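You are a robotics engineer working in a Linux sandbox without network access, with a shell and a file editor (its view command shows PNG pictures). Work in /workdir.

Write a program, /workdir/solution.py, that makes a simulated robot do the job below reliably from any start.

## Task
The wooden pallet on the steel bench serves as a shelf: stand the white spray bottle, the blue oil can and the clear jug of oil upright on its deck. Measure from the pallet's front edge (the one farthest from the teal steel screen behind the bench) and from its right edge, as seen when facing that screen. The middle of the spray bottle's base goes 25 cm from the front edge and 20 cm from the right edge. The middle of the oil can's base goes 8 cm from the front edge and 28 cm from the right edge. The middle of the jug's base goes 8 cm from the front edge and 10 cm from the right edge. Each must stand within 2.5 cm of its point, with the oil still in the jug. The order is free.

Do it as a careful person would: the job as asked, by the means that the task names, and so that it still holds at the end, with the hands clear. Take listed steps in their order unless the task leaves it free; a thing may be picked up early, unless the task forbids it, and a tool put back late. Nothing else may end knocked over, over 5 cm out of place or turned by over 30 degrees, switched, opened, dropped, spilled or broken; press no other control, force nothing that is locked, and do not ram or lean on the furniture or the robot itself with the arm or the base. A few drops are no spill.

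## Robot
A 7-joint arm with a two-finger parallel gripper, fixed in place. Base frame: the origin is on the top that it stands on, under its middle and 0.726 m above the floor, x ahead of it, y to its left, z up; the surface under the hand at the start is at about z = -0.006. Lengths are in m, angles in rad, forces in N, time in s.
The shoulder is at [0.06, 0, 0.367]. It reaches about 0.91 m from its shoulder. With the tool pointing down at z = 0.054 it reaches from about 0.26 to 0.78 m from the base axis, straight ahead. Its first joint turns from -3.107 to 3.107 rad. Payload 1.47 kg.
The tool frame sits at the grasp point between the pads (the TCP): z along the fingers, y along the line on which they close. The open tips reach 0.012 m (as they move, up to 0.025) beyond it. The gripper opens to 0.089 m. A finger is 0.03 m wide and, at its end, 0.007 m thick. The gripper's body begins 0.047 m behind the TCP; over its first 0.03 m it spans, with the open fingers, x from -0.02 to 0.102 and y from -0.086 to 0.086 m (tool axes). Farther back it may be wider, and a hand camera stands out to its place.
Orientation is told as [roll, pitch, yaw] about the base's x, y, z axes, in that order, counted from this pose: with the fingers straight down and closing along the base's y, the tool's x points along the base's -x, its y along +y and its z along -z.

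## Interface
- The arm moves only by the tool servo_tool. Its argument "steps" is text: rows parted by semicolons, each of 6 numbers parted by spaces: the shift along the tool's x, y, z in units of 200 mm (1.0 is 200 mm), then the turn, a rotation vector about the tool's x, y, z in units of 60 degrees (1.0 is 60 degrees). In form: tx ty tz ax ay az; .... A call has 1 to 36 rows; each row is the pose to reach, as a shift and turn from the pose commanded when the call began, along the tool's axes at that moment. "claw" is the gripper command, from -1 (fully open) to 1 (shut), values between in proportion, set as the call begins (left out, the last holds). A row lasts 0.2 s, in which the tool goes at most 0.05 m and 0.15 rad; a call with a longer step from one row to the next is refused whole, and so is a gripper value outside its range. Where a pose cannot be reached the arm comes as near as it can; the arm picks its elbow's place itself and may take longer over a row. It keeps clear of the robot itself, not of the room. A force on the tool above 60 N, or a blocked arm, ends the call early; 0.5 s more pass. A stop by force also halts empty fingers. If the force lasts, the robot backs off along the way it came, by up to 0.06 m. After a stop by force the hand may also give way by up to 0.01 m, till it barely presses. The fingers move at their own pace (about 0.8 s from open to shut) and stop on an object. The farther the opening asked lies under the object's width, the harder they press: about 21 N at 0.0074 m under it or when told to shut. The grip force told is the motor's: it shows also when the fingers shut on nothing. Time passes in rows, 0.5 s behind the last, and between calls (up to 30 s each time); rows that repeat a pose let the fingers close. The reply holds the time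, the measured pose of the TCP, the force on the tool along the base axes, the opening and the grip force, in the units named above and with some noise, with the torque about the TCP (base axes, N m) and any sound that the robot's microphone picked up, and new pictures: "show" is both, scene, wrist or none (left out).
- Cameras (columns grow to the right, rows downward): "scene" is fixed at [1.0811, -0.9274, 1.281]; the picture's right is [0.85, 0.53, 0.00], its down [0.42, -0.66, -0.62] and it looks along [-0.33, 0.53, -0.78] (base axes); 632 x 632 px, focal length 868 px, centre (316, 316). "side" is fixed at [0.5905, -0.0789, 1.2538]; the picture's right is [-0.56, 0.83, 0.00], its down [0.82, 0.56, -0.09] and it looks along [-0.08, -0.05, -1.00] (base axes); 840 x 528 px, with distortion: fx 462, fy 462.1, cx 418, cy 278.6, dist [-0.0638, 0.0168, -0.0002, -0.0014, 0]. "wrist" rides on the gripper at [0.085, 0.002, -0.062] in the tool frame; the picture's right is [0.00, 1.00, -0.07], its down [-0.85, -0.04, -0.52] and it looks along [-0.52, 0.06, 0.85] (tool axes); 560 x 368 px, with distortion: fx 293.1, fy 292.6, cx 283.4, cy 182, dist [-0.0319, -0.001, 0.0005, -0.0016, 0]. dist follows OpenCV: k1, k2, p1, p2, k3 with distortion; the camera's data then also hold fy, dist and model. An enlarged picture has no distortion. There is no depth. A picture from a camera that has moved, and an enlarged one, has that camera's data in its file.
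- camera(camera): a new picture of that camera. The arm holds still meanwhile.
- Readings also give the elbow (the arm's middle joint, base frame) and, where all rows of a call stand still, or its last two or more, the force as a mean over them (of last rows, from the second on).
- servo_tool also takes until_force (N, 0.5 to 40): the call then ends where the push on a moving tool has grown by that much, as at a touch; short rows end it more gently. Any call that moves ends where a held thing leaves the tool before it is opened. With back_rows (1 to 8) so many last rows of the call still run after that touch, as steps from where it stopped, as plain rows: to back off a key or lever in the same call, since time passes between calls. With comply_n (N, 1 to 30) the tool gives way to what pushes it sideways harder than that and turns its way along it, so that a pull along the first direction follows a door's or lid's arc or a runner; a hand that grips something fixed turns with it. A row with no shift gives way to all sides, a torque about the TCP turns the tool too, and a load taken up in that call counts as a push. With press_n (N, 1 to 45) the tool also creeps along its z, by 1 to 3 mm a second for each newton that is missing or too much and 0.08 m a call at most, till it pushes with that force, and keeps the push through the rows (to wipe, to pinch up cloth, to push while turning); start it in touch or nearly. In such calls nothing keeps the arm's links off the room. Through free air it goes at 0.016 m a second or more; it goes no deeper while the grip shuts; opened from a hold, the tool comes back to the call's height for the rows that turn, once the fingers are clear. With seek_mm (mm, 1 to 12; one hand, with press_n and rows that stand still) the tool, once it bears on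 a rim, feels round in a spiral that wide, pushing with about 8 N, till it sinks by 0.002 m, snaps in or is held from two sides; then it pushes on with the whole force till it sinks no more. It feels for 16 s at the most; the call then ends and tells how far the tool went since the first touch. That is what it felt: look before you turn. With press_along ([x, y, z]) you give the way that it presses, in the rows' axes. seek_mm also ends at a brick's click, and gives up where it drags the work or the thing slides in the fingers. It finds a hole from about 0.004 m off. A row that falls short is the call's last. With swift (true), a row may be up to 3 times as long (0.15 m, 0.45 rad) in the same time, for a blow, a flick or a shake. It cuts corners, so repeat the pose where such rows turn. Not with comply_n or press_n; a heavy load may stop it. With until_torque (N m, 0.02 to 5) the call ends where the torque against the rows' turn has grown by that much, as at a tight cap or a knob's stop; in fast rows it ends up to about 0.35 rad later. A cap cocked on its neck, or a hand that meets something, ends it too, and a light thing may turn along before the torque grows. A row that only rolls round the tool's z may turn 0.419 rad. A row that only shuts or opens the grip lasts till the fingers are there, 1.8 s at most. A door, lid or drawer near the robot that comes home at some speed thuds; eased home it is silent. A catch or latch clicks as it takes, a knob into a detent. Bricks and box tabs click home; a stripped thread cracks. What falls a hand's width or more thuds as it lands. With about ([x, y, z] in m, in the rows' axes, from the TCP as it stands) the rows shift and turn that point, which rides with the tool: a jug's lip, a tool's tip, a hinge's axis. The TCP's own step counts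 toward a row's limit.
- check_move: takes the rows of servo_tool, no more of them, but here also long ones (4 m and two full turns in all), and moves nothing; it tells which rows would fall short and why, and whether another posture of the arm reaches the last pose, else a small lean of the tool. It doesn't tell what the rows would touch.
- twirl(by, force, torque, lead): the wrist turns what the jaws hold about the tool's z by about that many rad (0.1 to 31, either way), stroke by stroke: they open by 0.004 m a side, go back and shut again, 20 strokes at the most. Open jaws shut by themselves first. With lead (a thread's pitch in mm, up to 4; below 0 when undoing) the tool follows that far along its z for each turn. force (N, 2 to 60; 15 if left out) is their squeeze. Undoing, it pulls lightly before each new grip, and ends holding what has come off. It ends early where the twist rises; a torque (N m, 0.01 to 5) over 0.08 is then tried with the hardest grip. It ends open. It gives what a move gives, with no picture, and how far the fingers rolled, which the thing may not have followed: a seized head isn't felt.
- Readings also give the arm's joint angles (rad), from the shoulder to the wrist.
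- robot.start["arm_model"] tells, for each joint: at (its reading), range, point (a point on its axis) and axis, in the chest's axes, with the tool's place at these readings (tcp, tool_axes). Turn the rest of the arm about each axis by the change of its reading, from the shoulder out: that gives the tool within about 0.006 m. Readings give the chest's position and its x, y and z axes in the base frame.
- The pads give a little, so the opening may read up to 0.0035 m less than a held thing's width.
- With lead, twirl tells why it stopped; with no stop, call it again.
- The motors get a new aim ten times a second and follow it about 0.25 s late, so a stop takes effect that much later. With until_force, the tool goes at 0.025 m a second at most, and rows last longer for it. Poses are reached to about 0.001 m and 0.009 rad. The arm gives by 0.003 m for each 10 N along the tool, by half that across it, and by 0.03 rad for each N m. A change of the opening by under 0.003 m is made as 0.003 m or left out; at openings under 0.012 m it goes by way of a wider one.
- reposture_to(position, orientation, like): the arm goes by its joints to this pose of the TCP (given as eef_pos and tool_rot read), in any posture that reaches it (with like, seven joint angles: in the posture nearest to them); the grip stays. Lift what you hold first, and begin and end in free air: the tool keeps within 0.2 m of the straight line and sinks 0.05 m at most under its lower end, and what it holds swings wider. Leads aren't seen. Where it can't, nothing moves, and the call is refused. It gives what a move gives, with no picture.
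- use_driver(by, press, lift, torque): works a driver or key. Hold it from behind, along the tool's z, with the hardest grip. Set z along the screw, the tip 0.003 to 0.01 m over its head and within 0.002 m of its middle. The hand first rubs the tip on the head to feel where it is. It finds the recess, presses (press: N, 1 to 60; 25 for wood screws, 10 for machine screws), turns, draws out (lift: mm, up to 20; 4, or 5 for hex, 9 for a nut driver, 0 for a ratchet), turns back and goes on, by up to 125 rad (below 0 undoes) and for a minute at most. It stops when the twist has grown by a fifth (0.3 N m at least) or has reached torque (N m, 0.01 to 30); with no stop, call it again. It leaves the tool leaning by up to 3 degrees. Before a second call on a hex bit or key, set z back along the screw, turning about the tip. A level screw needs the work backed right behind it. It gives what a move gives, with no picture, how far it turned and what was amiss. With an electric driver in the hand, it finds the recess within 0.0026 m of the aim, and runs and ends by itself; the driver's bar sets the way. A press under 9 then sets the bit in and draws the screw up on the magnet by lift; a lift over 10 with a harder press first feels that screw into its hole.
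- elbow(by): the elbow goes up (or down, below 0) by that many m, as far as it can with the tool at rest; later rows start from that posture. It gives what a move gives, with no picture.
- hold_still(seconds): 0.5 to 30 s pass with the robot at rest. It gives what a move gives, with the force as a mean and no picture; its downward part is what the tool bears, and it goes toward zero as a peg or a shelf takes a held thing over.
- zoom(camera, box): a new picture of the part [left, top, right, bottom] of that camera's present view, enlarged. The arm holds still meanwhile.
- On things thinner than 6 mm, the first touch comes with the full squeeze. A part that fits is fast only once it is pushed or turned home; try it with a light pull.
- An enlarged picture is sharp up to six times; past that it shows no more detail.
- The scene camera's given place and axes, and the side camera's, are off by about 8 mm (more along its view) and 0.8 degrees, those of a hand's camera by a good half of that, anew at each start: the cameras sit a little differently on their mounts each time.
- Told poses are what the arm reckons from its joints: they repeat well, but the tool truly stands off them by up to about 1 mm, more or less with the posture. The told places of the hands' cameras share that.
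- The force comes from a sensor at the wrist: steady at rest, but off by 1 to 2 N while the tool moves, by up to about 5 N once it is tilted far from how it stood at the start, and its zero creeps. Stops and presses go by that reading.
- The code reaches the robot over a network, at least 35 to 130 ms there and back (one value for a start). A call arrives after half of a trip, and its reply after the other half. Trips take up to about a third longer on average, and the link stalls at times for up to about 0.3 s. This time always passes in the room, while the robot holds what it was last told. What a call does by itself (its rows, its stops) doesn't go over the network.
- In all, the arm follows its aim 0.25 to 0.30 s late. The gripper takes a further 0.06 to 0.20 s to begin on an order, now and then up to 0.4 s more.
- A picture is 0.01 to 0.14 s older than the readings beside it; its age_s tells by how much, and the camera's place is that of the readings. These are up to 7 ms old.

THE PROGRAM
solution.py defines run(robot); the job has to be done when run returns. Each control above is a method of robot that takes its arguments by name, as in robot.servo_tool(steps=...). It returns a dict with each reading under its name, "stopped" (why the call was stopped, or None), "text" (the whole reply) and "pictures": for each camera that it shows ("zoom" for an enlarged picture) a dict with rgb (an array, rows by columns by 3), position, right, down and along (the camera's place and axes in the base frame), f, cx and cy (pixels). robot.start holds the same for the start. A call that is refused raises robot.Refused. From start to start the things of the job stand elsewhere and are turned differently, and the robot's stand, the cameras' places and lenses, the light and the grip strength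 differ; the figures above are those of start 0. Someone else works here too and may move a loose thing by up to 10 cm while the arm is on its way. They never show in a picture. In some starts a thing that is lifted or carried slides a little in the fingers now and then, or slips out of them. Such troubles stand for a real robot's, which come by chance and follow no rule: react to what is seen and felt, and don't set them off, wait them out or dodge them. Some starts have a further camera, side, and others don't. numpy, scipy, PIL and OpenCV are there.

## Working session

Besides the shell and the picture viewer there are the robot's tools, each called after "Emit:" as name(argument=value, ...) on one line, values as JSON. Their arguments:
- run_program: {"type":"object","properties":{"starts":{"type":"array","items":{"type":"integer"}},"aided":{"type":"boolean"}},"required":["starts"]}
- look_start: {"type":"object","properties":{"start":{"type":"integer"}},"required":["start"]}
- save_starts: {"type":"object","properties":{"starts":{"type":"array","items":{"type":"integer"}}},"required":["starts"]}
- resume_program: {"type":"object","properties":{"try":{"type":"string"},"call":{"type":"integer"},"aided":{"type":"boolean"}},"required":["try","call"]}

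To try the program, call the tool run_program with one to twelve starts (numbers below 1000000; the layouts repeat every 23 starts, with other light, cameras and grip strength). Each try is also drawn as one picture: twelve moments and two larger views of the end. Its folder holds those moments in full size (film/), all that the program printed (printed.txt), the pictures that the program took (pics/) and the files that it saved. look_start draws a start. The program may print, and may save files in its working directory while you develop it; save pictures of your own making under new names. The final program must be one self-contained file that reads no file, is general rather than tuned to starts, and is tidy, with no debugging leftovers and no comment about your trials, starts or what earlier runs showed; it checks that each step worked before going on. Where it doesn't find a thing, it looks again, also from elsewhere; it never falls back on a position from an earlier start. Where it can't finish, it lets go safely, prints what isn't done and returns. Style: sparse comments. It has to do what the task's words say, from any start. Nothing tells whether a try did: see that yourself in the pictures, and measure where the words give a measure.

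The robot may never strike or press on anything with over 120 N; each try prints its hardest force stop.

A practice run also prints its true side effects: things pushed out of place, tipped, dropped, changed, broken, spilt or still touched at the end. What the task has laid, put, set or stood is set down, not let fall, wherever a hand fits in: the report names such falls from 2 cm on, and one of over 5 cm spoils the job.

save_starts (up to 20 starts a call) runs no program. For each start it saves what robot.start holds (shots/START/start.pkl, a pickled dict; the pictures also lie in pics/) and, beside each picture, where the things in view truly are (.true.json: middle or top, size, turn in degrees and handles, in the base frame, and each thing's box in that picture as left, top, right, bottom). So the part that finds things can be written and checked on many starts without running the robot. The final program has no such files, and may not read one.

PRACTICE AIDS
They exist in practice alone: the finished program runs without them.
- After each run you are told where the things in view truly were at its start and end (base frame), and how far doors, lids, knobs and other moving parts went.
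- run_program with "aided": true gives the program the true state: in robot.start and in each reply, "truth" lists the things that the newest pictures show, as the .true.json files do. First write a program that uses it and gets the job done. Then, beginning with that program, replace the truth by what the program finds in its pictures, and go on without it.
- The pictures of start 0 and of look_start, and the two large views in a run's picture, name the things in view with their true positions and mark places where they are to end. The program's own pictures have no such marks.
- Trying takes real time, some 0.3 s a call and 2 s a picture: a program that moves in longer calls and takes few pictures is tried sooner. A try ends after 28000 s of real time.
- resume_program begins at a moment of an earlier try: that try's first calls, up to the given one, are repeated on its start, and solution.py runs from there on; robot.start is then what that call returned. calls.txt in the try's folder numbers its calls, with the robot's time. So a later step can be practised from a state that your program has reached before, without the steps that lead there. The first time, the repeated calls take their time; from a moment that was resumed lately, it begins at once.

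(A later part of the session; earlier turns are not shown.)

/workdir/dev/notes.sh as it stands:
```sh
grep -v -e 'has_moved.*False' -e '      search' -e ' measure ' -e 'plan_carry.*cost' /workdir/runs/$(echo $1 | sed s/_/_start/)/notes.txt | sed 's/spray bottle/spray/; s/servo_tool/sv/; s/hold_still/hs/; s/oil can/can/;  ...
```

Emit:
run_program(starts=[1029,3467,3490])

```text
start 1029: the program ran to its end; ended at 389 s after 190 calls; force stops 0; side effects: none; picture: runs/038_start1029/film.png
truly, at the start (base frame, m): spray bottle middle [0.181, -0.162, 0.131], turned -97.0 degrees; front of the pallet top [0.408, -0.063, 0.126], turned -97.0 degrees; oil can middle [0.075, 0.356, 0.083], turned -2.0 degrees; oil jug middle [0.04, -0.405, 0.069], turned -97.0 degrees; spray bottle trigger middle [0.185, -0.126, 0.221], turned to -0.0 degrees (shut 0.0, open 20.0); steel sleeve middle [0.377, -0.397, 0.077], turned -67.0 degrees; steel sleeve middle [0.336, -0.431, 0.087], turned -130.0 degrees; steel sleeve middle [0.437, -0.393, 0.067], turned -91.0 degrees; steel sleeve middle [0.383, -0.372, 0.062], turned 14.0 degrees; flat cardboard box middle [0.758, -0.185, 0.256], turned -103.0 degrees; steel sleeve middle [0.308, -0.38, 0.071], turned 35.0 degrees; rusty steel sleeve middle [0.351, -0.478, 0.089], turned -116.0 degrees; steel sleeve middle [0.415, -0.421, 0.061], turned -85.0 degrees; steel sleeve middle [0.289, -0.359, 0.066], turned 89.0 degrees; steel sleeve middle [0.332, -0.422, 0.064], turned 7.0 degrees; steel sleeve middle [0.448, -0.42, 0.051], turned 31.0 degrees
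truly, at the end (base frame, m): spray bottle middle [0.47, -0.082, 0.261], turned -59.0 degrees; front of the pallet top [0.408, -0.063, 0.126], turned -97.0 degrees; oil can middle [0.281, 0.014, 0.213], turned -13.0 degrees; oil jug middle [0.305, -0.165, 0.199], turned 6.0 degrees; spray bottle trigger middle [0.451, -0.05, 0.351], turned to -0.0 degrees (shut 0.0, open 20.0); lined carton right flap middle [0.464, 0.119, 0.233], turned to 256.0 degrees (shut 0.0, open 256.0); paper wrapper middle [0.34, 0.194, 0.162], its own corners [[0.352, 0.145, 0.163], [0.348, 0.24, 0.163], [0.329, 0.243, 0.156], [0.326, 0.147, 0.156]], 29% lying open; paper wrapper middle [0.37, 0.194, 0.162], its own corners [[0.36, 0.242, 0.167], [0.361, 0.147, 0.167], [0.381, 0.145, 0.154], [0.384, 0.241, 0.154]], 28% lying open; lined carton near flap middle [0.243, 0.277, 0.271], turned to 186.0 degrees (shut 0.0, open 186.0); paper wrapper middle [0.324, 0.194, 0.141], its own corners [[0.313, 0.242, 0.146], [0.314, 0.147, 0.145], [0.338, 0.146, 0.135], [0.337, 0.242, 0.136]], 30% lying open; paper wrapper middle [0.358, 0.194, 0.141], its own corners [[0.37, 0.145, 0.146], [0.369, 0.241, 0.146], [0.345, 0.242, 0.134], [0.346, 0.146, 0.136]], 29% lying open; paper wrapper middle [0.432, 0.193, 0.162], its own corners [[0.444, 0.144, 0.164], [0.44, 0.238, 0.164], [0.421, 0.241, 0.157], [0.418, 0.145, 0.156]], 28% lying open; paper wrapper middle [0.386, 0.194, 0.141], its own corners [[0.374, 0.242, 0.146], [0.375, 0.146, 0.146], [0.399, 0.145, 0.134], [0.399, 0.241, 0.136]], 28% lying open; paper wrapper middle [0.419, 0.193, 0.142], its own corners [[0.429, 0.145, 0.147], [0.428, 0.24, 0.147], [0.407, 0.241, 0.134], [0.407, 0.145, 0.134]], 29% lying open; paper wrapper middle [0.462,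 0.193, 0.162], its own corners [[0.451, 0.241, 0.165], [0.453, 0.146, 0.164], [0.473, 0.144, 0.152], [0.476, 0.239, 0.153]], 29% lying open; paper wrapper middle [0.446, 0.193, 0.141], its own corners [[0.434, 0.241, 0.144], [0.435, 0.146, 0.144], [0.461, 0.144, 0.135], [0.46, 0.241, 0.137]], 29% lying open
truly, parts that move: spray bottle trigger turns from 0 (shut) to 20 (open) degrees: -0 at the start, -0 to -0 on the way, -0 at the end; lined carton right flap turns from 0 (shut) to 256 (open) degrees: 256 at the start, 256 to 256 on the way, 256 at the end; lined carton far flap turns from 0 (shut) to 152 (open) degrees: 152 at the start, 152 to 152 on the way, 152 at the end; lined carton left flap turns from 0 (shut) to 178 (open) degrees: 178 at the start, 178 to 178 on the way, 178 at the end; lined carton near flap turns from 0 (shut) to 186 (open) degrees: 186 at the start, 186 to 186 on the way, 186 at the end; waste carton right flap turns from 0 (shut) to 174 (open) degrees: 174 at the start, 174 to 174 on the way, 174 at the end; small carton near flap turns from 0 (shut) to 172 (open) degrees: 172 at the start, 172 to 172 on the way, 172 at the end; flapped carton left flap turns from 0 (shut) to 130 (open) degrees: 130 at the start, 130 to 130 on the way, 130 at the end
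The spray bottle stands 0 mm from its point.
The oil can stands 7 mm from its point.
The jug stands 2 mm from its point.

start 3467: the program ran to its end; ended at 511 s after 244 calls; force stops 0; side effects: none; picture: runs/038_start3467/film.png
truly, at the start (base frame, m): spray bottle middle [0.181, -0.162, 0.131], turned -97.0 degrees; front of the pallet top [0.408, -0.063, 0.126], turned -97.0 degrees; oil can middle [0.075, 0.356, 0.083], turned -2.0 degrees; oil jug middle [0.04, -0.405, 0.069], turned -97.0 degrees; lined carton right flap middle [0.464, 0.119, 0.233], turned to 256.0 degrees (shut 0.0, open 256.0); spray bottle trigger middle [0.185, -0.126, 0.221], turned to -0.0 degrees (shut 0.0, open 20.0); paper wrapper middle [0.37, 0.194, 0.162], its own corners [[0.36, 0.242, 0.167], [0.361, 0.147, 0.167], [0.381, 0.145, 0.154], [0.384, 0.241, 0.154]], 28% lying open; paper wrapper middle [0.432, 0.193, 0.162], its own corners [[0.444, 0.144, 0.164], [0.44, 0.238, 0.164], [0.421, 0.241, 0.157], [0.418, 0.145, 0.156]], 28% lying open; paper wrapper middle [0.34, 0.194, 0.162], its own corners [[0.352, 0.145, 0.163], [0.348, 0.24, 0.163], [0.329, 0.243, 0.156], [0.326, 0.147, 0.156]], 29% lying open; paper wrapper middle [0.462, 0.193, 0.162], its own corners [[0.451, 0.241, 0.165], [0.453, 0.146, 0.164], [0.473, 0.144, 0.152], [0.476, 0.239, 0.153]], 29% lying open; paper wrapper middle [0.386, 0.194, 0.141], its own corners [[0.374, 0.242, 0.146], [0.375, 0.146, 0.146], [0.399, 0.145, 0.134], [0.399, 0.241, 0.136]], 28% lying open; paper wrapper middle [0.419, 0.193, 0.142], its own corners [[0.429, 0.145, 0.147], [0.428, 0.24, 0.147], [0.407, 0.241, 0.134], [0.407, 0.145, 0.134]], 29% lying open; paper wrapper middle [0.358,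 0.194, 0.141], its own corners [[0.37, 0.145, 0.146], [0.369, 0.241, 0.146], [0.345, 0.242, 0.134], [0.346, 0.146, 0.136]], 29% lying open; paper wrapper middle [0.446, 0.193, 0.141], its own corners [[0.434, 0.241, 0.144], [0.435, 0.146, 0.144], [0.461, 0.144, 0.135], [0.46, 0.241, 0.137]], 29% lying open; paper wrapper middle [0.324, 0.194, 0.141], its own corners [[0.313, 0.242, 0.146], [0.314, 0.147, 0.145], [0.338, 0.146, 0.135], [0.337, 0.242, 0.136]], 30% lying open; paper wrapper middle [0.481, 0.192, 0.142], its own corners [[0.491, 0.144, 0.147], [0.49, 0.239, 0.147], [0.468, 0.241, 0.133], [0.468, 0.145, 0.135]], 28% lying open
truly, at the end (base frame, m): spray bottle middle [0.47, -0.086, 0.261], turned -40.0 degrees; front of the pallet top [0.408, -0.063, 0.126], turned -97.0 degrees; oil can middle [0.288, 0.024, 0.213], turned -28.0 degrees; oil jug middle [0.304, -0.169, 0.199], turned -10.0 degrees; spray bottle trigger middle [0.442, -0.062, 0.351], turned to -0.0 degrees (shut 0.0, open 20.0); lined carton right flap middle [0.464, 0.119, 0.233], turned to 256.0 degrees (shut 0.0, open 256.0); lined carton near flap middle [0.243, 0.277, 0.271], turned to 186.0 degrees (shut 0.0, open 186.0); paper wrapper middle [0.37, 0.194, 0.162], its own corners [[0.36, 0.242, 0.167], [0.361, 0.147, 0.167], [0.381, 0.145, 0.154], [0.384, 0.241, 0.154]], 28% lying open; paper wrapper middle [0.34, 0.194, 0.162], its own corners [[0.352, 0.145, 0.163], [0.348, 0.24, 0.163], [0.329, 0.243, 0.156], [0.326, 0.147, 0.156]], 29% lying open; paper wrapper middle [0.432, 0.193, 0.162], its own corners [[0.444, 0.144, 0.164], [0.44, 0.238, 0.164], [0.421, 0.241, 0.157], [0.418, 0.145, 0.156]], 28% lying open; paper wrapper middle [0.358, 0.194, 0.141], its own corners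 [[0.37, 0.145, 0.146], [0.369, 0.241, 0.146], [0.345, 0.242, 0.134], [0.346, 0.146, 0.136]], 29% lying open; paper wrapper middle [0.324, 0.194, 0.141], its own corners [[0.313, 0.242, 0.146], [0.314, 0.147, 0.145], [0.338, 0.146, 0.135], [0.337, 0.242, 0.136]], 30% lying open; paper wrapper middle [0.386, 0.194, 0.141], its own corners [[0.374, 0.242, 0.146], [0.375, 0.146, 0.146], [0.399, 0.145, 0.134], [0.399, 0.241, 0.136]], 28% lying open; paper wrapper middle [0.462, 0.193, 0.162], its own corners [[0.451, 0.241, 0.165], [0.453, 0.146, 0.164], [0.473, 0.144, 0.152], [0.476, 0.239, 0.153]], 29% lying open; plastic liner bag middle [0.45, 0.302, 0.28]; paper wrapper middle [0.419, 0.193, 0.142], its own corners [[0.429, 0.145, 0.147], [0.428, 0.24, 0.147], [0.407, 0.241, 0.134], [0.407, 0.145, 0.134]], 29% lying open
truly, parts that move: lined carton right flap turns from 0 (shut) to 256 (open) degrees: 256 at the start, 256 to 256 on the way, 256 at the end; spray bottle trigger turns from 0 (shut) to 20 (open) degrees: -0 at the start, -0 to -0 on the way, -0 at the end; lined carton far flap turns from 0 (shut) to 152 (open) degrees: 152 at the start, 152 to 152 on the way, 152 at the end; lined carton left flap turns from 0 (shut) to 178 (open) degrees: 178 at the start, 178 to 178 on the way, 178 at the end; lined carton near flap turns from 0 (shut) to 186 (open) degrees: 186 at the start, 186 to 186 on the way, 186 at the end; flapped carton near flap turns from 0 (shut) to 186 (open) degrees: 186 at the start, 186 to 186 on the way, 186 at the end; small carton near flap turns from 0 (shut) to 172 (open) degrees: 172 at the start, 172 to 172 on the way, 172 at the end; small carton left flap turns from 0 (shut) to 120 (open) degrees: 2 at the start, 2 to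 2 on the way, 2 at the end
the oil can wasn't found
The spray bottle stands 2 mm from its point.
The oil can stands 1 mm from its point.
The jug stands 2 mm from its point.

start 3490: the program ran to its end; ended at 404 s after 194 calls; force stops 0; side effects: none; picture: runs/038_start3490/film.png
truly, at the start (base frame, m): spray bottle middle [0.181, -0.162, 0.131], turned -97.0 degrees; front of the pallet top [0.408, -0.063, 0.126], turned -97.0 degrees; oil can middle [0.075, 0.356, 0.083], turned -2.0 degrees; oil jug middle [0.04, -0.405, 0.069], turned -97.0 degrees; spray bottle trigger middle [0.185, -0.126, 0.221], turned to -0.0 degrees (shut 0.0, open 20.0); lined carton right flap middle [0.464, 0.119, 0.233], turned to 256.0 degrees (shut 0.0, open 256.0); flat cardboard box middle [0.758, -0.185, 0.256], turned -103.0 degrees; steel sleeve middle [0.377, -0.397, 0.077], turned -67.0 degrees; steel sleeve middle [0.383, -0.372, 0.062], turned 14.0 degrees; steel sleeve middle [0.437, -0.393, 0.067], turned -91.0 degrees; steel sleeve middle [0.308, -0.38, 0.071], turned 35.0 degrees; steel sleeve middle [0.289, -0.359, 0.066], turned 89.0 degrees; steel sleeve middle [0.336, -0.431, 0.087], turned -130.0 degrees
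truly, at the end (base frame, m): spray bottle middle [0.47, -0.084, 0.261], turned -40.0 degrees; front of the pallet top [0.408, -0.063, 0.126], turned -97.0 degrees; oil can middle [0.287, 0.024, 0.213], turned -28.0 degrees; oil jug middle [0.306, -0.166, 0.199], turned 5.0 degrees; spray bottle trigger middle [0.442, -0.06, 0.351], turned to -0.0 degrees (shut 0.0, open 20.0); lined carton right flap middle [0.464, 0.119, 0.233], turned to 256.0 degrees (shut 0.0, open 256.0); paper wrapper middle [0.37, 0.194, 0.162], its own corners [[0.36, 0.242, 0.167], [0.361, 0.147, 0.167], [0.381, 0.145, 0.154], [0.384, 0.241, 0.154]], 28% lying open; paper wrapper middle [0.34, 0.194, 0.162], its own corners [[0.352, 0.145, 0.163], [0.348, 0.24, 0.163], [0.329, 0.243, 0.156], [0.326, 0.147, 0.156]], 29% lying open; lined carton near flap middle [0.243, 0.277, 0.271], turned to 186.0 degrees (shut 0.0, open 186.0); paper wrapper middle [0.432, 0.193, 0.162], its own corners [[0.444, 0.144, 0.164], [0.44, 0.238, 0.164], [0.421, 0.241, 0.157], [0.418, 0.145, 0.156]], 28% lying open; plastic liner bag middle [0.45, 0.302, 0.28]; paper wrapper middle [0.358, 0.194, 0.141], its own corners [[0.37, 0.145, 0.146], [0.369, 0.241, 0.146], [0.345, 0.242, 0.134], [0.346, 0.146, 0.136]], 29% lying open; paper wrapper middle [0.462, 0.193, 0.162], its own corners [[0.451, 0.241, 0.165], [0.453, 0.146, 0.164], [0.473, 0.144, 0.152], [0.476, 0.239, 0.153]], 29% lying open; paper wrapper middle [0.386, 0.194, 0.141], its own corners [[0.374, 0.242, 0.146], [0.375, 0.146, 0.146], [0.399, 0.145, 0.134], [0.399, 0.241, 0.136]], 28% lying open; paper wrapper middle [0.324, 0.194, 0.141], its own corners [[0.313, 0.242, 0.146], [0.314, 0.147, 0.145], [0.338, 0.146, 0.135], [0.337, 0.242, 0.136]],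 30% lying open; paper wrapper middle [0.419, 0.193, 0.142], its own corners [[0.429, 0.145, 0.147], [0.428, 0.24, 0.147], [0.407, 0.241, 0.134], [0.407, 0.145, 0.134]], 29% lying open
truly, parts that move: spray bottle trigger turns from 0 (shut) to 20 (open) degrees: -0 at the start, -0 to -0 on the way, -0 at the end; lined carton right flap turns from 0 (shut) to 256 (open) degrees: 256 at the start, 256 to 256 on the way, 256 at the end; lined carton far flap turns from 0 (shut) to 152 (open) degrees: 152 at the start, 152 to 152 on the way, 152 at the end; lined carton left flap turns from 0 (shut) to 178 (open) degrees: 178 at the start, 178 to 178 on the way, 178 at the end; lined carton near flap turns from 0 (shut) to 186 (open) degrees: 186 at the start, 186 to 186 on the way, 186 at the end; flapped carton near flap turns from 0 (shut) to 186 (open) degrees: 186 at the start, 186 to 186 on the way, 186 at the end; waste carton right flap turns from 0 (shut) to 174 (open) degrees: 174 at the start, 174 to 174 on the way, 174 at the end; small carton near flap turns from 0 (shut) to 172 (open) degrees: 172 at the start, 172 to 172 on the way, 172 at the end
The spray bottle stands 1 mm from its point.
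The oil can stands 2 mm from its point.
The jug stands 2 mm from its point.
```

```bash
cd /workdir && cat build.sh && wc -l src/*.py && sh dev/notes.sh 038_3467 | head -150
```

```text
cat src/[a-g]*.py "$@" > solution.py && python3 -m py_compile solution.py
  102 src/a_geometry.py
  216 src/b_things.py
  436 src/c_plan.py
  127 src/d_views.py
   66 src/e1_calibrate.py
   59 src/e2_pallet.py
  188 src/e3_find.py
  133 src/f_arm.py
  319 src/g_job.py
 1646 total
 18.9 survey #5 -> 
 18.9 spot_pallet #5 -> [ 0.197 -0.27 0.125] yaw -96.0 q 0.55
 41.2 fit_pallet #8 -> [ 0.201 -0.256 0.124] yaw -96.4 q 1.47
 41.2 search spray #8 -> at [ 0.181 -0.165 -0.006] yaw -97 lean 0 s [1. 1.] q 0.76
 41.2 search spray #8 -> at [ 0.179 -0.165 -0.005] yaw -97 lean 1 s [1. 1.] q 0.79
 41.2 search can #8 -> at [ 0.859 0.809 -0.006] yaw -4 lean 0 s [1. 1.] q 0.16
 41.2 search can #8 -> at [ 0.857 0.854 -0.036] yaw -18 lean 45 s [1. 1.] q 0.32
 41.2 search jug #8 -> at [ 0.042 -0.392 -0.006] yaw 135 lean 0 s [1. 1.] q 0.52
 67.7 search spray #10 -> at [ 0.181 -0.165 -0.006] yaw -96 lean 0 s [1. 1.02] q 0.66
 67.7 search spray #10 -> at [ 0.178 -0.161 -0.004] yaw -96 lean 1 s [1. 1.] q 0.68
 90.3 sweep #14 -> 
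 90.3 search can #14 -> at [ 0.099 0.355 -0.006] yaw -0 lean 0 s [1. 1.] q 0.23
 90.3 search can #14 -> at [ 0.097 0.353 -0.02 ] yaw -3 lean 1 s [1. 1.] q 0.25
 108.4 survey #19 -> 
 108.4 search can #19 -> at [ 0.861 0.808 -0.006] yaw -2 lean 0 s [1. 1.] q 0.17
 108.4 search can #19 -> at [0.71 0.831 0.075] yaw 115 lean 122 s [1. 1.] q 0.35
 131.9 sweep #23 -> 
 131.9 search can #23 -> at [ 0.099 0.355 -0.006] yaw -0 lean 0 s [1. 1.] q 0.21
 131.9 search can #23 -> at [-0.294 -0.903 0.004] yaw 40 lean 53 s [1. 1.] q 0.61
 152.1 search can #25 -> None
 152.1 search can #25 -> at [-0.436 -1.123 0.158] yaw 141 lean 145 s [1. 1.] q 0.40
 172.2 survey #32 -> 
 172.2 search can #32 -> at [ 0.102 0.356 -0.006] yaw -3 lean 0 s [1. 1.] q 0.48
 172.2 search can #32 -> at [ 0.104 0.355 -0.013] yaw -2 lean 1 s [1. 1.] q 0.49
 189.2 search can #34 -> at [ 0.101 0.354 -0.006] yaw -2 lean 0 s [0.94 1.05] q 0.53
 189.2 search can #34 -> at [ 0.102 0.353 -0.015] yaw -2 lean 1 s [1. 1.] q 0.43
 212.7 search jug #36 -> at [ 0.044 -0.39 -0.006] yaw -97 lean 0 s [1. 0.98] q 0.50
 212.7 plan spray #36 -> cost 1.97 [ 0.003 -0.003 0.206] [-0.422 0.906 -0.035]
 228.1 approach spray sv [0.1217, -0.1862, 0.2007] w 0.0888 g 0.0 F [2.0, -2.2, 2.9] M [-0.12, 0.45, 0.4]
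 231.4 approach spray sv [0.1217, -0.1862, 0.2007] w 0.0452 g 0.1 F [1.9, -2.2, 2.9] M [-0.12, 0.45, 0.38]
 234.5 approach spray sv [0.1778, -0.167, 0.2006] w 0.0452 g 0.0 F [1.8, -2.2, 3.2] M [-0.14, 0.49, 0.4]
 236.9 carry spray hs [0.1779, -0.167, 0.2006] w 0.0452 g 0.1 F [1.7, -2.2, 3.1] M [-0.13, 0.46, 0.39]
 238.1 carry spray hs [0.1779, -0.167, 0.2006] w 0.0452 g 0.0 F [1.8, -2.2, 3.0] M [-0.13, 0.45, 0.39]
 239.2 carry spray hs [0.1779, -0.167, 0.2006] w 0.0452 g 0.1 F [1.7, -2.0, 3.1] M [-0.13, 0.46, 0.36]
 240.4 carry spray hs [0.1779, -0.167, 0.2006] w 0.0452 g 0.0 F [1.6, -2.1, 3.1] M [-0.13, 0.47, 0.37]
 241.5 carry spray hs [0.1779, -0.167, 0.2006] w 0.0452 g 0.1 F [1.9, -2.3, 3.1] M [-0.13, 0.46, 0.4]
 243.1 carry spray sv [0.1779, -0.1667, 0.2007] w 0.0321 g 28.0 F [1.5, -0.7, 3.8] M [-0.14, 0.44, 0.4]
 247.0 carry spray sv [0.4718, -0.0891, 0.3604] w 0.0321 g 27.8 F [0.6, -1.9, -4.9] M [-0.43, 0.13, 0.14]
 248.1 carry spray hs [0.4715, -0.0891, 0.3604] w 0.0321 g 27.8 F [0.4, -1.9, -5.2] M [-0.4, 0.12, 0.11]
 249.2 touch_down hs [0.4715, -0.0891, 0.3604] w 0.0321 g 28.3 F [0.6, -1.8, -5.0] M [-0.42, 0.13, 0.14]
 251.5 STOPPED stopped in row 8: the force on the tool changed by as much as was asked; the commanded pos
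 251.5 touch_down sv [0.4718, -0.0893, 0.3308] w 0.0321 g 28.5 F [0.7, -1.9, -1.9] M [-0.41, 0.13, 0.13]
 252.6 touch_down hs [0.4718, -0.0892, 0.3308] w 0.0321 g 27.9 F [0.8, -2.0, -2.4] M [-0.41, 0.12, 0.15]
 254.1 let_go spray sv [0.4719, -0.0894, 0.3308] w 0.0448 g 0.1 F [1.3, -2.2, 3.2] M [-0.38, 0.12, 0.13]
 255.1 let_go spray sv [0.4719, -0.0894, 0.3247] w 0.0448 g 0.1 F [0.8, -2.0, 2.8] M [-0.42, 0.11, 0.14]
 256.3 let_go spray hs [0.4719, -0.0895, 0.3249] w 0.0448 g 0.0 F [0.6, -1.9, 2.8] M [-0.4, 0.12, 0.14]
 257.4 let_go spray hs [0.4719, -0.0895, 0.3249] w 0.0448 g 0.0 F [0.5, -1.9, 3.0] M [-0.41, 0.12, 0.12]
 258.6 let_go spray hs [0.4719, -0.0895, 0.3249] w 0.0448 g 0.1 F [0.6, -1.8, 3.0] M [-0.42, 0.12, 0.13]
 259.7 let_go spray hs [0.4719, -0.0895, 0.3249] w 0.0448 g 0.0 F [0.6, -1.7, 3.0] M [-0.41, 0.12, 0.13]
 260.8 let_go spray hs [0.4719, -0.0895, 0.3249] w 0.0448 g 0.1 F [0.5, -1.7, 3.0] M [-0.41, 0.12, 0.12]
 262.1 let_go spray sv [0.4688, -0.1008, 0.3251] w 0.0448 g 0.1 F [0.4, -1.5, 2.8] M [-0.38, 0.12, 0.12]
 263.2 let_go spray hs [0.469, -0.1006, 0.3251] w 0.0448 g 0.0 F [0.5, -1.5, 2.8] M [-0.38, 0.12, 0.12]
 264.5 let_go spray sv [0.4663, -0.1129, 0.3257] w 0.0448 g 0.2 F [0.4, -1.7, 3.3] M [-0.45, 0.13, 0.11]
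 265.6 let_go spray hs [0.4661, -0.1126, 0.3256] w 0.0448 g 0.1 F [0.3, -1.8, 2.9] M [-0.4, 0.12, 0.1]
 266.9 let_go spray sv [0.4634, -0.1246, 0.3253] w 0.0448 g 0.0 F [0.4, -1.8, 2.8] M [-0.39, 0.12, 0.11]
 268.0 let_go spray hs [0.4633, -0.1243, 0.3253] w 0.0448 g 0.0 F [0.4, -1.7, 2.9] M [-0.39, 0.12, 0.1]
 269.3 let_go spray sv [0.4601, -0.1358, 0.3248] w 0.0448 g 0.0 F [0.6, -1.6, 2.9] M [-0.39, 0.12, 0.14]
 270.5 let_go spray hs [0.4603, -0.1356, 0.325] w 0.0448 g 0.1 F [0.9, -1.7, 2.9] M [-0.4, 0.12, 0.19]
 271.7 let_go spray sv [0.4578, -0.1474, 0.3254] w 0.0448 g 0.2 F [0.9, -1.6, 2.8] M [-0.39, 0.12, 0.17]
 273.0 let_go spray hs [0.4578, -0.1472, 0.3254] w 0.0448 g 0.0 F [0.7, -1.6, 2.7] M [-0.37, 0.11, 0.15]
 274.8 let_go spray sv [0.4578, -0.1472, 0.3253] w 0.0 g 22.5 F [0.7, -1.6, 2.7] M [-0.37, 0.11, 0.16]
 276.7 let_go spray sv [0.4578, -0.1472, 0.3253] w 0.0448 g 0.1 F [0.7, -1.7, 2.7] M [-0.37, 0.12, 0.15]
 288.8 search spray #41 -> at [ 0.472 -0.087 0.124] yaw -41 lean 0 s [1.01 0.99] q 0.89
 288.8 search spray #41 -> at [ 0.472 -0.087 0.125] yaw -41 lean 0 s [1. 1.02] q 0.86
 288.8 plan_carry can #41 -> None
 288.8 plan_carry can #41 -> None
 288.8 plan_carry can #41 -> None
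 288.8 plan_carry can #41 -> None
 288.8 plan_carry can #41 -> None
 288.8 plan_carry can #41 -> None
 288.8 plan_carry can #41 -> None
 288.8 plan_carry can #41 -> None
 288.8 plan_carry can #41 -> None
 288.8 plan_carry can #41 -> None
 288.8 plan_carry can #41 -> None
 288.8 plan_carry can #41 -> None
 288.8 plan_carry can #41 -> None
 288.8 plan_carry can #41 -> None
 288.8 plan_carry can #41 -> None
 288.8 plan_carry can #41 -> None
 288.8 plan_carry can #41 -> None
 288.8 plan_carry can #41 -> None
 288.8 plan_carry can #41 -> None
 288.8 plan_carry can #41 -> None
 288.8 plan_carry can #41 -> None
 288.8 plan_carry can #41 -> None
 288.8 plan_carry can #41 -> None
 288.8 plan_carry can #41 -> None
 288.8 plan_carry can #41 -> None
 288.8 plan_carry can #41 -> None
 288.8 plan_carry can #41 -> None
 288.8 plan_carry can #41 -> None
 288.8 plan can #41 -> cost 15.45 [-0.01 0. 0.148] [ 0. 0. -1.] ASIDE
 326.9 approach can sv [0.091, 0.3543, 0.212] w 0.0888 g 0.0 F [0.2, 0.1, 0.1] M [-0.01, 0.04, 0.01]
 329.5 approach can sv [0.0909, 0.3543, 0.2123] w 0.07 g 0.0 F [0.1, -0.1, 0.1] M [0.02, 0.02, 0.01]
 332.9 approach can sv [0.0905, 0.3544, 0.1422] w 0.07 g 0.1 F [0.3, -0.3, 0.0] M [0.05, 0.06, 0.0]
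 335.2 carry can hs [0.0906, 0.3544, 0.1424] w 0.07 g 0.2 F [0.3, -0.2, 0.2] M [0.03, 0.06, 0.0]
 337.2 carry can sv [0.0906, 0.3545, 0.1424] w 0.0092 g 28.1 F [0.4, 0.3, 0.1] M [0.01, 0.07, 0.01]
 342.1 carry can sv [0.024, 0.3288, 0.1539] w 0.0092 g 28.3 F [0.3, -0.1, -2.4] M [0.03, 0.05, 0.0]
 343.2 carry can hs [0.0241, 0.329, 0.1539] w 0.0092 g 27.7 F [0.4, -0.1, -2.3] M [0.04, 0.07, 0.0]
 344.4 touch_down hs [0.0241, 0.329, 0.1539] w 0.0092 g 27.2 F [0.3, 0.0, -2.4] M [0.01, 0.06, 0.0]
 345.9 STOPPED stopped in row 4: the force on the tool changed by as much as was asked; the commanded pos
 345.9 touch_down sv [0.0242, 0.3287, 0.1422] w 0.0092 g 28.1 F [-0.1, -0.2, -2.5] M [0.05, -0.03, 0.0]
 347.1 touch_down hs [0.0242, 0.329, 0.1425] w 0.0092 g 27.5 F [-0.1, -0.2, -2.4] M [0.05, -0.02, 0.01]
 348.2 STOPPED stopped in row 2: the force on the tool changed by as much as was asked; the commanded pos
 348.2 touch_down sv [0.0245, 0.3298, 0.1422] w 0.0092 g 27.7 F [0.1, -0.2, -2.1] M [0.06, 0.01, 0.0]
 349.4 touch_down hs [0.024, 0.3288, 0.1428] w 0.0092 g 28.1 F [-0.1, -0.2, -2.2] M [0.05, -0.02, 0.0]
 351.2 let_go can sv [0.0237, 0.3293, 0.1417] w 0.07 g 0.0 F [0.1, -0.1, -0.1] M [0.02, 0.04, 0.0]
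 353.4 let_go can sv [0.0238, 0.3289, 0.2125] w 0.07 g 0.0 F [0.0, -0.1, -0.1] M [0.01, 0.01, 0.0]
 365.1 search can #46 -> at [ 0.015 0.322 -0.006] yaw -143 lean 0 s [0.95 1.03] q 0.70
 365.1 search can #46 -> at [ 0.015 0.323 -0.003] yaw -143 lean 0 s [0.94 1.05] q 0.81
 365.1 plan can #46 -> cost 8.01 [ 0.059 -0.005 0.063] [ 0. 0.766 -0.643]
 382.0 approach can sv [-0.0577, 0.3207, 0.089] w 0.0888 g 0.0 F [1.4, -1.0, 0.4] M [0.14, 0.18, -0.05]
 385.1 approach can sv [-0.0576, 0.3207, 0.089] w 0.0155 g 0.0 F [1.3, -1.0, 0.4] M [0.14, 0.18, -0.04]
 387.7 approach can sv [-0.0344, 0.2901, 0.0578] w 0.0155 g 0.0 F [1.3, -0.9, 0.6] M [0.14, 0.19, -0.06]
 389.9 carry can hs [-0.0345, 0.2902, 0.058] w 0.0155 g 0.1 F [1.3, -0.8, 0.5] M [0.13, 0.18, -0.05]
 391.6 carry can sv [-0.0345, 0.2902, 0.0579] w 0.0036 g 25.5 F [1.5, -0.7, 0.6] M [0.19, 0.24, -0.07]
 399.4 carry can sv [0.3444, 0.0954, 0.3876] w 0.0036 g 26.0 F [-0.1, -0.4, -1.1] M [-0.07, -0.16, -0.02]
 401.3 carry can sv [0.3617, -0.0185, 0.3873] w 0.0036 g 26.1 F [0.5, -0.9, -0.6] M [-0.14, 0.03, 0.1]
 402.4 carry can hs [0.3618, -0.0184, 0.3873] w 0.0036 g 25.3 F [0.5, -0.8, -0.6] M [-0.15, 0.04, 0.1]
 403.5 touch_down hs [0.3618, -0.0184, 0.3873] w 0.0036 g 25.6 F [0.5, -0.7, -0.6] M [-0.16, 0.04, 0.09]
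 411.4 touch_down sv [0.3617, -0.0178, 0.2074] w 0.0036 g 25.5 F [0.2, -0.7, -0.5] M [-0.16, 0.0, 0.06]
 413.2 STOPPED stopped in row 6: the force on the tool changed by as much as was asked; the commanded pos
 413.2 touch_down sv [0.3623, -0.0185, 0.188] w 0.0036 g 25.5 F [0.8, -0.9, 0.8] M [-0.11, 0.1, 0.06]
 414.4 touch_down hs [0.3622, -0.0183, 0.1881] w 0.0036 g 25.9 F [0.8, -1.0, 0.8] M [-0.13, 0.11, 0.08]
 415.8 let_go can sv [0.3618, -0.0183, 0.188] w 0.016 g 0.0 F [0.0, -0.6, 1.8] M [-0.12, 0.11, 0.05]
 416.7 let_go can sv [0.362, -0.0178, 0.1847] w 0.016 g 0.0 F [0.2, -0.8, 2.2] M [-0.13, 0.15, 0.08]
 417.8 let_go can hs [0.3618, -0.0176, 0.1846] w 0.016 g 0.0 F [0.3, -0.8, 2.0] M [-0.13, 0.14, 0.08]
 419.5 let_go can sv [0.3434, -0.0516, 0.2172] w 0.016 g 0.0 F [0.4, -0.6, 1.5] M [-0.09, 0.14, 0.08]
 434.7 search can #51 -> at [0.311 0.012 0.124] yaw -27 lean 0 s [0.95 1.04] q 0.70
 434.7 search can #51 -> at [0.312 0.012 0.125] yaw -27 lean 1 s [0.95 1.03] q 0.72
 434.7 plan jug #51 -> cost 0.72 [ 0.005 -0.055 0.113] [-0.007 0.078 -0.997]
 455.2 approach jug sv [-0.0118, -0.388, 0.1798] w 0.0888 g 0.1 F [0.1, 0.0, -0.1] M [0.0, 0.04, 0.01]
 458.5 approach jug sv [-0.0117, -0.3881, 0.1798] w 0.0444 g 0.1 F [0.1, 0.1, 0.0] M [-0.02, 0.04, 0.01]
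 462.0 approach jug sv [-0.0116, -0.3884, 0.1075] w 0.0444 g 0.0 F [0.0, 0.0, 0.3] M [0.02, 0.02, 0.01]
 464.5 carry jug hs [-0.0117, -0.3884, 0.1077] w 0.0444 g 0.1 F [-0.1, 0.1, 0.3] M [0.0, 0.01, 0.01]
 466.4 carry jug sv [-0.0118, -0.3885, 0.1077] w 0.0056 g 27.9 F [-0.4, 0.2, 1.4] M [0.16, 0.13, -0.01]
 471.8 carry jug sv [0.2862, -0.2208, 0.268] w 0.0056 g 27.5 F [-0.1, 0.0, -4.7] M [-0.21, 0.03, 0.01]
 473.0 carry jug hs [0.286, -0.2209, 0.268] w 0.0056 g 27.6 F [-0.4, -0.2, -4.9] M [-0.22, -0.01, 0.0]
 474.1 touch_down hs [0.286, -0.221, 0.268] w 0.0056 g 27.8 F [-0.3, -0.1, -4.8] M [-0.23, 0.0, 0.0]
 476.4 STOPPED stopped in row 8: the force on the tool changed by as much as was asked; the commanded pos
 476.4 touch_down sv [0.2867, -0.2217, 0.2376] w 0.0056 g 27.6 F [0.2, 0.1, -2.3] M [-0.22, -0.03, 0.01]
 477.6 touch_down hs [0.2865, -0.2217, 0.2376] w 0.0056 g 27.3 F [0.0, 0.0, -2.9] M [-0.2, -0.02, 0.0]
 479.4 let_go jug sv [0.2856, -0.2212, 0.2373] w 0.044 g 0.0 F [-0.2, 0.0, 0.2] M [0.01, -0.01, 0.01]
 481.8 let_go jug sv [0.2863, -0.2208, 0.3096] w 0.044 g 0.1 F [-0.1, -0.1, -0.1] M [0.03, 0.0, 0.0]
 489.7 search jug #56 -> at [ 0.29 -0.167 0.124] yaw -11 lean 0 s [1.01 1. ] q 0.43
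 497.1 search spray #58 -> at [ 0.472 -0.087 0.124] yaw -41 lean 0 s [1. 1.] q 0.91
 497.1 search spray #58 -> at [ 0.471 -0.086 0.124] yaw -40 lean 0 s [1.01 0.99] q 0.93
 510.7 search can #60 -> at [0.311 0.012 0.124] yaw -28 lean 0 s [0.95 1.04] q 0.64
 510.7 search can #60 -> at [0.246 0.026 0.051] yaw -114 lean 67 s [0.95 1.04] q 0.25
```

```bash
cd /workdir && cat src/g_job.py
```

```text
# ---------------------------------------------------------------- the job

SURVEY_POSTURE = np.array([0, -0.35, 0, 1.8, 0, 1.1, 0])
SURVEY_BEARINGS = ((-1.4, -0.7, 0.0, 0.7, 1.4), (-2.4, -1.75, -1.05, -0.35, 0.35, 1.05, 1.75))
GOOD_ENOUGH = (0.012, 0.012, 0.012, 0.014, 0.014, 0.016, 0.018, 0.018, 0.022)  # by the number of tries made
MOST_TRIES = len(GOOD_ENOUGH) - 1
FAR = 0.78


class Job:
    def __init__(self, robot):
        self.robot = robot
        self.arm = Arm(robot)
        self.camera = Camera(robot, self.arm)
        self.things = self.bottle, self.can, self.jug = SprayBottle(), OilCan(), Jug()
        self.pallet = None
        self.viewpoints = [(20, -20), (30, -8), (8, -30), (14, -14)]
        self.failed_grasps, self.unchecked, self.last = [], [], None

    def room(self, task=None):
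        return Room(self.arm.chain, self.pallet, self.things, task)

    def survey(self, bearings):
        return [self.camera.view() for bearing in sorted(bearings, reverse=bool(self.arm.tool[1, 3] > 0))
                if self.arm.travel(self.room(), SURVEY_POSTURE + bearing * np.eye(7)[0])]

    def look_at(self, point, size, side, roll=0, nearest=0.25):
        """A view of the point from above, leaning to the side and rolled by about these degrees, if there is one."""
        chain, room = self.arm.chain, self.room()
        distances = nearest + np.array([0, 0.05, 0.1, 0.17, 0.25])
        distance, back, lean = np.array(list(product(distances, range(-40, 61, 12), (1, 0.6)))).T
        eyes = (upright(point, chain.bearing(point)) @ turn(np.outer(np.radians(side) * lean, [1, 0, 0]))
                @ turn(np.outer(np.radians(back), [0, -1, 0])) @ turn(np.radians(roll - 90) * UP)
                @ shift(np.outer(distance, UP)) @ turn([np.pi, 0, 0]))
        poses = eyes @ np.linalg.inv(self.camera.mount)
        costs = 5 * distance + np.abs(back - 8) / 60 - 2 * lean
        high = np.flatnonzero(poses[:, 2, 3] > TRAVEL_HEIGHT - 0.06)
        index, angles = chain.postures(poses[high])
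        if len(index):
            index = high[index]
            costs = (costs[index] + chain.strain(angles) + crowding(room.arm_gap(angles, self.arm.opening))
                     + 40 * chain.blocking(angles, origin(eyes[index]), point))
            for k in np.argsort(costs)[:np.isfinite(costs).sum():20][:4]:
                if self.arm.travel(room, angles[k]):
                    return [self.camera.view(size / distance[index[k]])]
        return []

    def find_pallet(self):
        """Find the pallet and true up the camera; gives the wide views taken for it."""
        camera, wide = self.camera, []
        for bearings in SURVEY_BEARINGS:
            wide += self.survey(bearings)
            self.pallet, quality = spot_pallet(wide)
            corner = origin(self.pallet @ shift([-0.1, 0.1, 0]))
            sides = (20, 0, -20) if quality > 0.25 else ()
            close = [view for side in sides for view in self.look_at(corner, 0.2, side, roll=2.5 * side)]
            if len(close) > 1:
                camera.correction = mount_correction(wide + close)
                camera.adjust(wide + close)
                self.pallet, quality = fit_pallet(close, self.pallet)
                if quality > 0.9:
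                    camera.cast = colour_cast(wide + close, self.pallet)
                    return wide
            self.pallet = None
        raise Setback("the pallet wasn't found")

    def sweep(self):
        """Wide views of the bench before the pallet, and of the deck's front."""
        points = transform(self.pallet, np.array([(x, -0.12, -0.05) for x in (0.25, 0.0, -0.25, -0.5)]))
        return [view for point in points for view in self.look_at(point, 1.0, 0, nearest=0.45)]

    def sight(self, thing, views, near, reach, sizing=False):
        self.camera.adjust(views, thing.leniency)
        sighting = views and search_any_way_up(thing, views, self.room(thing), near, reach, sizing)
        if sighting:
            thing.pose, thing.scale = sighting.pose, sighting.scale
        return bool(sighting)

    def measure_at(self, thing, point):
        """Measure the thing in two close views, which are taken anew till they are aimed at it."""
        for _ in range(3):
            size = 0.17 if thing.fallen() else 0.14
            views = [view for side in self.viewpoints[0] for view in self.look_at(point, size, side)]
            if not self.sight(thing, views, point, 0.25, sizing=True):
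                self.viewpoints.append(self.viewpoints.pop(0))
                return False
            if np.linalg.norm(thing.point(thing.middle) - point) < 0.05:
                break
            point = thing.point(thing.middle)
        return True

    def measure(self, thing):
        """Look for the thing where it was last, then round about there, then everywhere."""
        def found_in(views, near, reach):
            return self.sight(thing, views, near, reach) and self.measure_at(thing, thing.point(thing.middle))

        def found_nearby(point):
            return self.measure_at(thing, point) or found_in(
                [view for side in (-12, 12) for view in self.look_at(point, 1.0, side, 3 * side, 0.45)], point, 0.5)

        everywhere = (self.arm.chain.shoulder, 1.2)
        thing.measured = (thing.pose is not None and found_nearby(thing.point(thing.middle))
                          or found_in(self.sweep(), *everywhere)
                          or found_in(self.survey(SURVEY_BEARINGS[thing.tries % 2]), *everywhere))
        if not thing.measured:
            thing.pose = None
            thing.tries += 3
            thing.leniency += 0.8
            raise Setback(f"the {thing.name} wasn't found")

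    def watch(self, task=None):
        """Make sure that the thing, or else all that is in view, still stands where it was measured."""
        view = self.camera.view()
        for thing in [task] if task else self.things:
            self.camera.adjust([view], thing.leniency)
            if thing.pose is not None and has_moved(thing, view, self.room(thing), must_show=thing is task):
                thing.measured = False
                raise Setback(f"the {thing.name} isn't where it was")

    def approach(self, pick):
        """Bring the open jaws round the thing and plan the carry from there, or else draw back."""
        arm, thing, grasp = self.arm, pick.thing, pick.grasp
        if not arm.travel(self.room(), pick.posture):
            raise Setback("there is no clear way to it")
        self.watch()
        before = thing.pose @ shift(grasp.back_off) @ grasp.pose
        if not arm.move(line(arm.aim, before)):
            raise Setback("the hand didn't get near it")
        self.watch(thing)
        arm.set_opening(grasp.opening)
        try:
            if not arm.move(line(arm.aim, thing.pose @ grasp.pose, step=0.01), until_force=7):
                raise Setback("the hand met something")
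            self.watch(thing)
            carry = plan_carry(pick.room, thing, arm.angles[None], [grasp], np.zeros(1), pick.way)
            if not carry:
                raise Setback("it can't be carried from this posture")
            return carry
        except Setback:
            arm.move(line(arm.aim, before, step=0.012))
            raise

    def carry(self, pick, carry):
        """Grip the thing and set it down at the carry's end or, if the way is barred, where it was."""
        arm, thing, grasp = self.arm, pick.thing, pick.grasp
        untwisted = grasp.swing and arm.mean_twist()
        start, empty = arm.aim, arm.weigh(tare=True)
        arm.set_opening(0)
        width = arm.opening
        if not grasp.widths[0] < width < grasp.widths[1]:
            raise Setback(f"the jaws shut to {width:.3f} m")
        path = paced([start, *carry.across])
        arrived = arm.move(path, until_force=25) if thing.fallen() else arm.move(path)
        loaded = arm.weigh(tare=True)
        if (arm.opening < grasp.widths[0] or arm.grip < 5) and (not arrived or loaded < empty + 1.5):
            raise Setback("it left the hand")
        if not arrived:
            stop = np.argmin(np.linalg.norm(np.array(path) - arm.tool, axis=(1, 2)))
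            arm.move(paced([arm.aim, *path[:max(stop, 1)][::-1]], step=0.015), until_force=12)
            self.touch_down(start, grasp)
            raise Setback("the way was barred")
        if grasp.swing and arm.opening > width + 0.001:
            self.straighten(grasp, untwisted)
        self.touch_down(carry.down, grasp)
        slid = arm.tool[2, 3] - carry.down[2, 3]
        if grasp.swing and slid > 0.005:
            self.swing_foot_out(grasp, min(16 * (slid - 0.004), 0.09))
            self.touch_down(carry.down, grasp)

    def straighten(self, grasp, untwisted):
        """Roll the hand till the thing hangs straight down from it."""
        arm = self.arm
        for _ in range(2):
            roll = turn(np.clip((arm.mean_twist() - untwisted) / grasp.swing, -0.15, 0.15) * UP)
            arm.move(line(arm.aim, arm.aim @ roll, step_angle=0.04))
            grasp.pose = grasp.pose @ roll

    def swing_foot_out(self, grasp, angle):
        """Right a bottle that has slid down onto its head, and so hangs with its foot toward the hand."""
        arm = self.arm
        lifted = shift(0.012 * UP) @ arm.aim
        pitch = turn(angle * unit(np.cross(lifted[:3, 2], UP)) @ lifted[:3, :3])
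        if arm.move(line(arm.aim, lifted, step=0.006) + line(lifted, lifted @ pitch, step_angle=0.03), until_force=15):
            grasp.pose = grasp.pose @ pitch

    def touch_down(self, pose, grasp):
        """Lower the hand to the pose's height, and past it, till something bears the held thing."""
        arm = self.arm
        loaded = arm.weigh(tare=True)
        lowest = shift((pose[2, 3] - arm.aim[2, 3] - grasp.overrun) * UP) @ arm.aim
        for _ in range(4):
            height = arm.tool[2, 3]
            arm.move(line(arm.aim, lowest, step=0.005), until_force=8)
            if arm.weigh() < loaded - 1 or height - arm.tool[2, 3] < 0.003:
                break

    def open_jaws(self, thing, grasp):
        """Free the jaws of the thing; gives the shift by which they can draw off."""
        arm, slid = self.arm, 0.0
        held = arm.tool @ np.linalg.inv(grasp.pose)
        if lean_of(held) < 3 * FALLEN_LEAN:
            thing.pose = upright([*origin(held)[:2], self.room().ground(origin(held)[None])[0]], yaw_of(held))
            slid = np.clip(held[2, 3] - thing.pose[2, 3], 0, 0.025)
        back_off = held[:3, :3] @ grasp.back_off
        arm.set_opening(grasp.opening)
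        if grasp.sink:
            sunk = shift(-(slid + grasp.sink) * held[:3, 2]) @ arm.aim
            if grasp.swing:
                sunk = sunk @ turn(np.arctan(sunk[2, 1] / sunk[2, 0]) * UP)
            arm.move(line(arm.aim, sunk, step=0.005), until_force=15)
            arm.give_way(14)
        return back_off

    def let_go(self, thing, grasp):
        """Draw the jaws off the thing. If it leans on them and comes along, straighten it and set it down anew."""
        arm = self.arm
        for tries_left in range(3, -1, -1):
            back_off = self.open_jaws(thing, grasp)
            if not grasp.swing:
                arm.move(line(arm.aim, shift(back_off) @ arm.aim, step=0.01))
                return
            untwisted = arm.mean_twist()
            if arm.work_free(back_off) or not tries_left:
                return
            rest = shift(-back_off / 2) @ arm.aim
            arm.move(line(arm.aim, rest, step=0.005))
            arm.set_opening(0)
            if arm.move(line(arm.aim, shift(0.025 * UP) @ rest, step=0.008)):
                self.straighten(grasp, untwisted)
                self.touch_down(rest, grasp)

    def plan(self, thing):
        """A pick of the thing. Where no firm hold can be had as it stands, it is shifted first."""
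        room, grasps = self.room(thing), thing.grasps()
        for grasp, failed in product(grasps, self.failed_grasps):
            grasp.cost += 0.7 * np.allclose(grasp.pose, failed.pose, atol=0.02)
        wanted = [grasp for grasp in grasps if grasp.firm or thing.fallen() or thing.tries > 5]
        return (plan_pick(room, thing, wanted) or plan_shift(room, thing, grasps, wanted)
                or plan_pick(room, thing, grasps) or thing is self.can and self.plan_fetch())

    def plan_fetch(self):
        """A pick that brings the can nearer, if it stands beyond the hand's reach."""
        chain, can, jug = self.arm.chain, self.can, self.jug
        if can.fallen() or chain.distance(origin(can.pose)) < FAR or not jug.measured:
            return None
        return plan_hook(Room(chain, self.pallet, [self.bottle, jug], jug), jug, can)

    def handle(self, pick):
        thing = pick.thing
        thing.measured, self.last = False, thing
        self.unchecked = [other for other in self.things if other is not thing]
        try:
            carry = self.approach(pick)
            try:
                self.carry(pick, carry)
            finally:
                self.let_go(thing, pick.grasp)
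        except Setback as setback:
            print(f"{thing.name}: {setback}")
            self.failed_grasps.append(pick.grasp)
            self.doubt()
        finally:
            self.arm.rise(self.room())
            self.arm.set_opening(FULL_OPENING)

    def doubt(self):
        """Have the things measured again that the arm has worked beside."""
        while self.unchecked:
            self.unchecked.pop().measured = False

    def in_place(self, thing):
        return thing.measured and thing.miss(self.pallet) < GOOD_ENOUGH[min(thing.tries, MOST_TRIES)]

    def step(self):
        """Measure what is in doubt and move one thing; tells whether there may be more to do."""
        for thing in sorted(self.things, key=lambda thing: thing is not self.last):
            if not thing.measured and (thing.pose is not None or thing.tries < MOST_TRIES):
                self.measure(thing)
        for thing in self.things:
            pick = thing.measured and not self.in_place(thing) and thing.tries < MOST_TRIES and self.plan(thing)
            if pick:
                thing.tries, thing.measured = thing.tries + 1, False
                self.handle(pick)
                return True
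        more = bool(self.unchecked)
        self.doubt()
        return more

    def work(self):
        views = self.find_pallet()
        for thing in self.things:
            self.sight(thing, views, self.arm.chain.shoulder, 1.2)
        for _ in range(30):
            try:
                if not self.step():
                    break
            except (Setback, self.robot.Refused) as setback:
                print(setback)
                self.arm.rise(self.room())

    def report(self):
        for thing in self.things:
            if self.in_place(thing):
                print(f"The {thing.name} stands {1000 * thing.miss(self.pallet):.0f} mm from its point.")
            elif thing.pose is None:
                print(f"Not done: the {thing.name} wasn't found.")
            else:
                print(f"Not done: the {thing.name} doesn't stand on its point.")


def run(robot):
    job = Job(robot)
    try:
        job.work()
    except (Setback, robot.Refused) as setback:
        print(setback)
    job.report()
```

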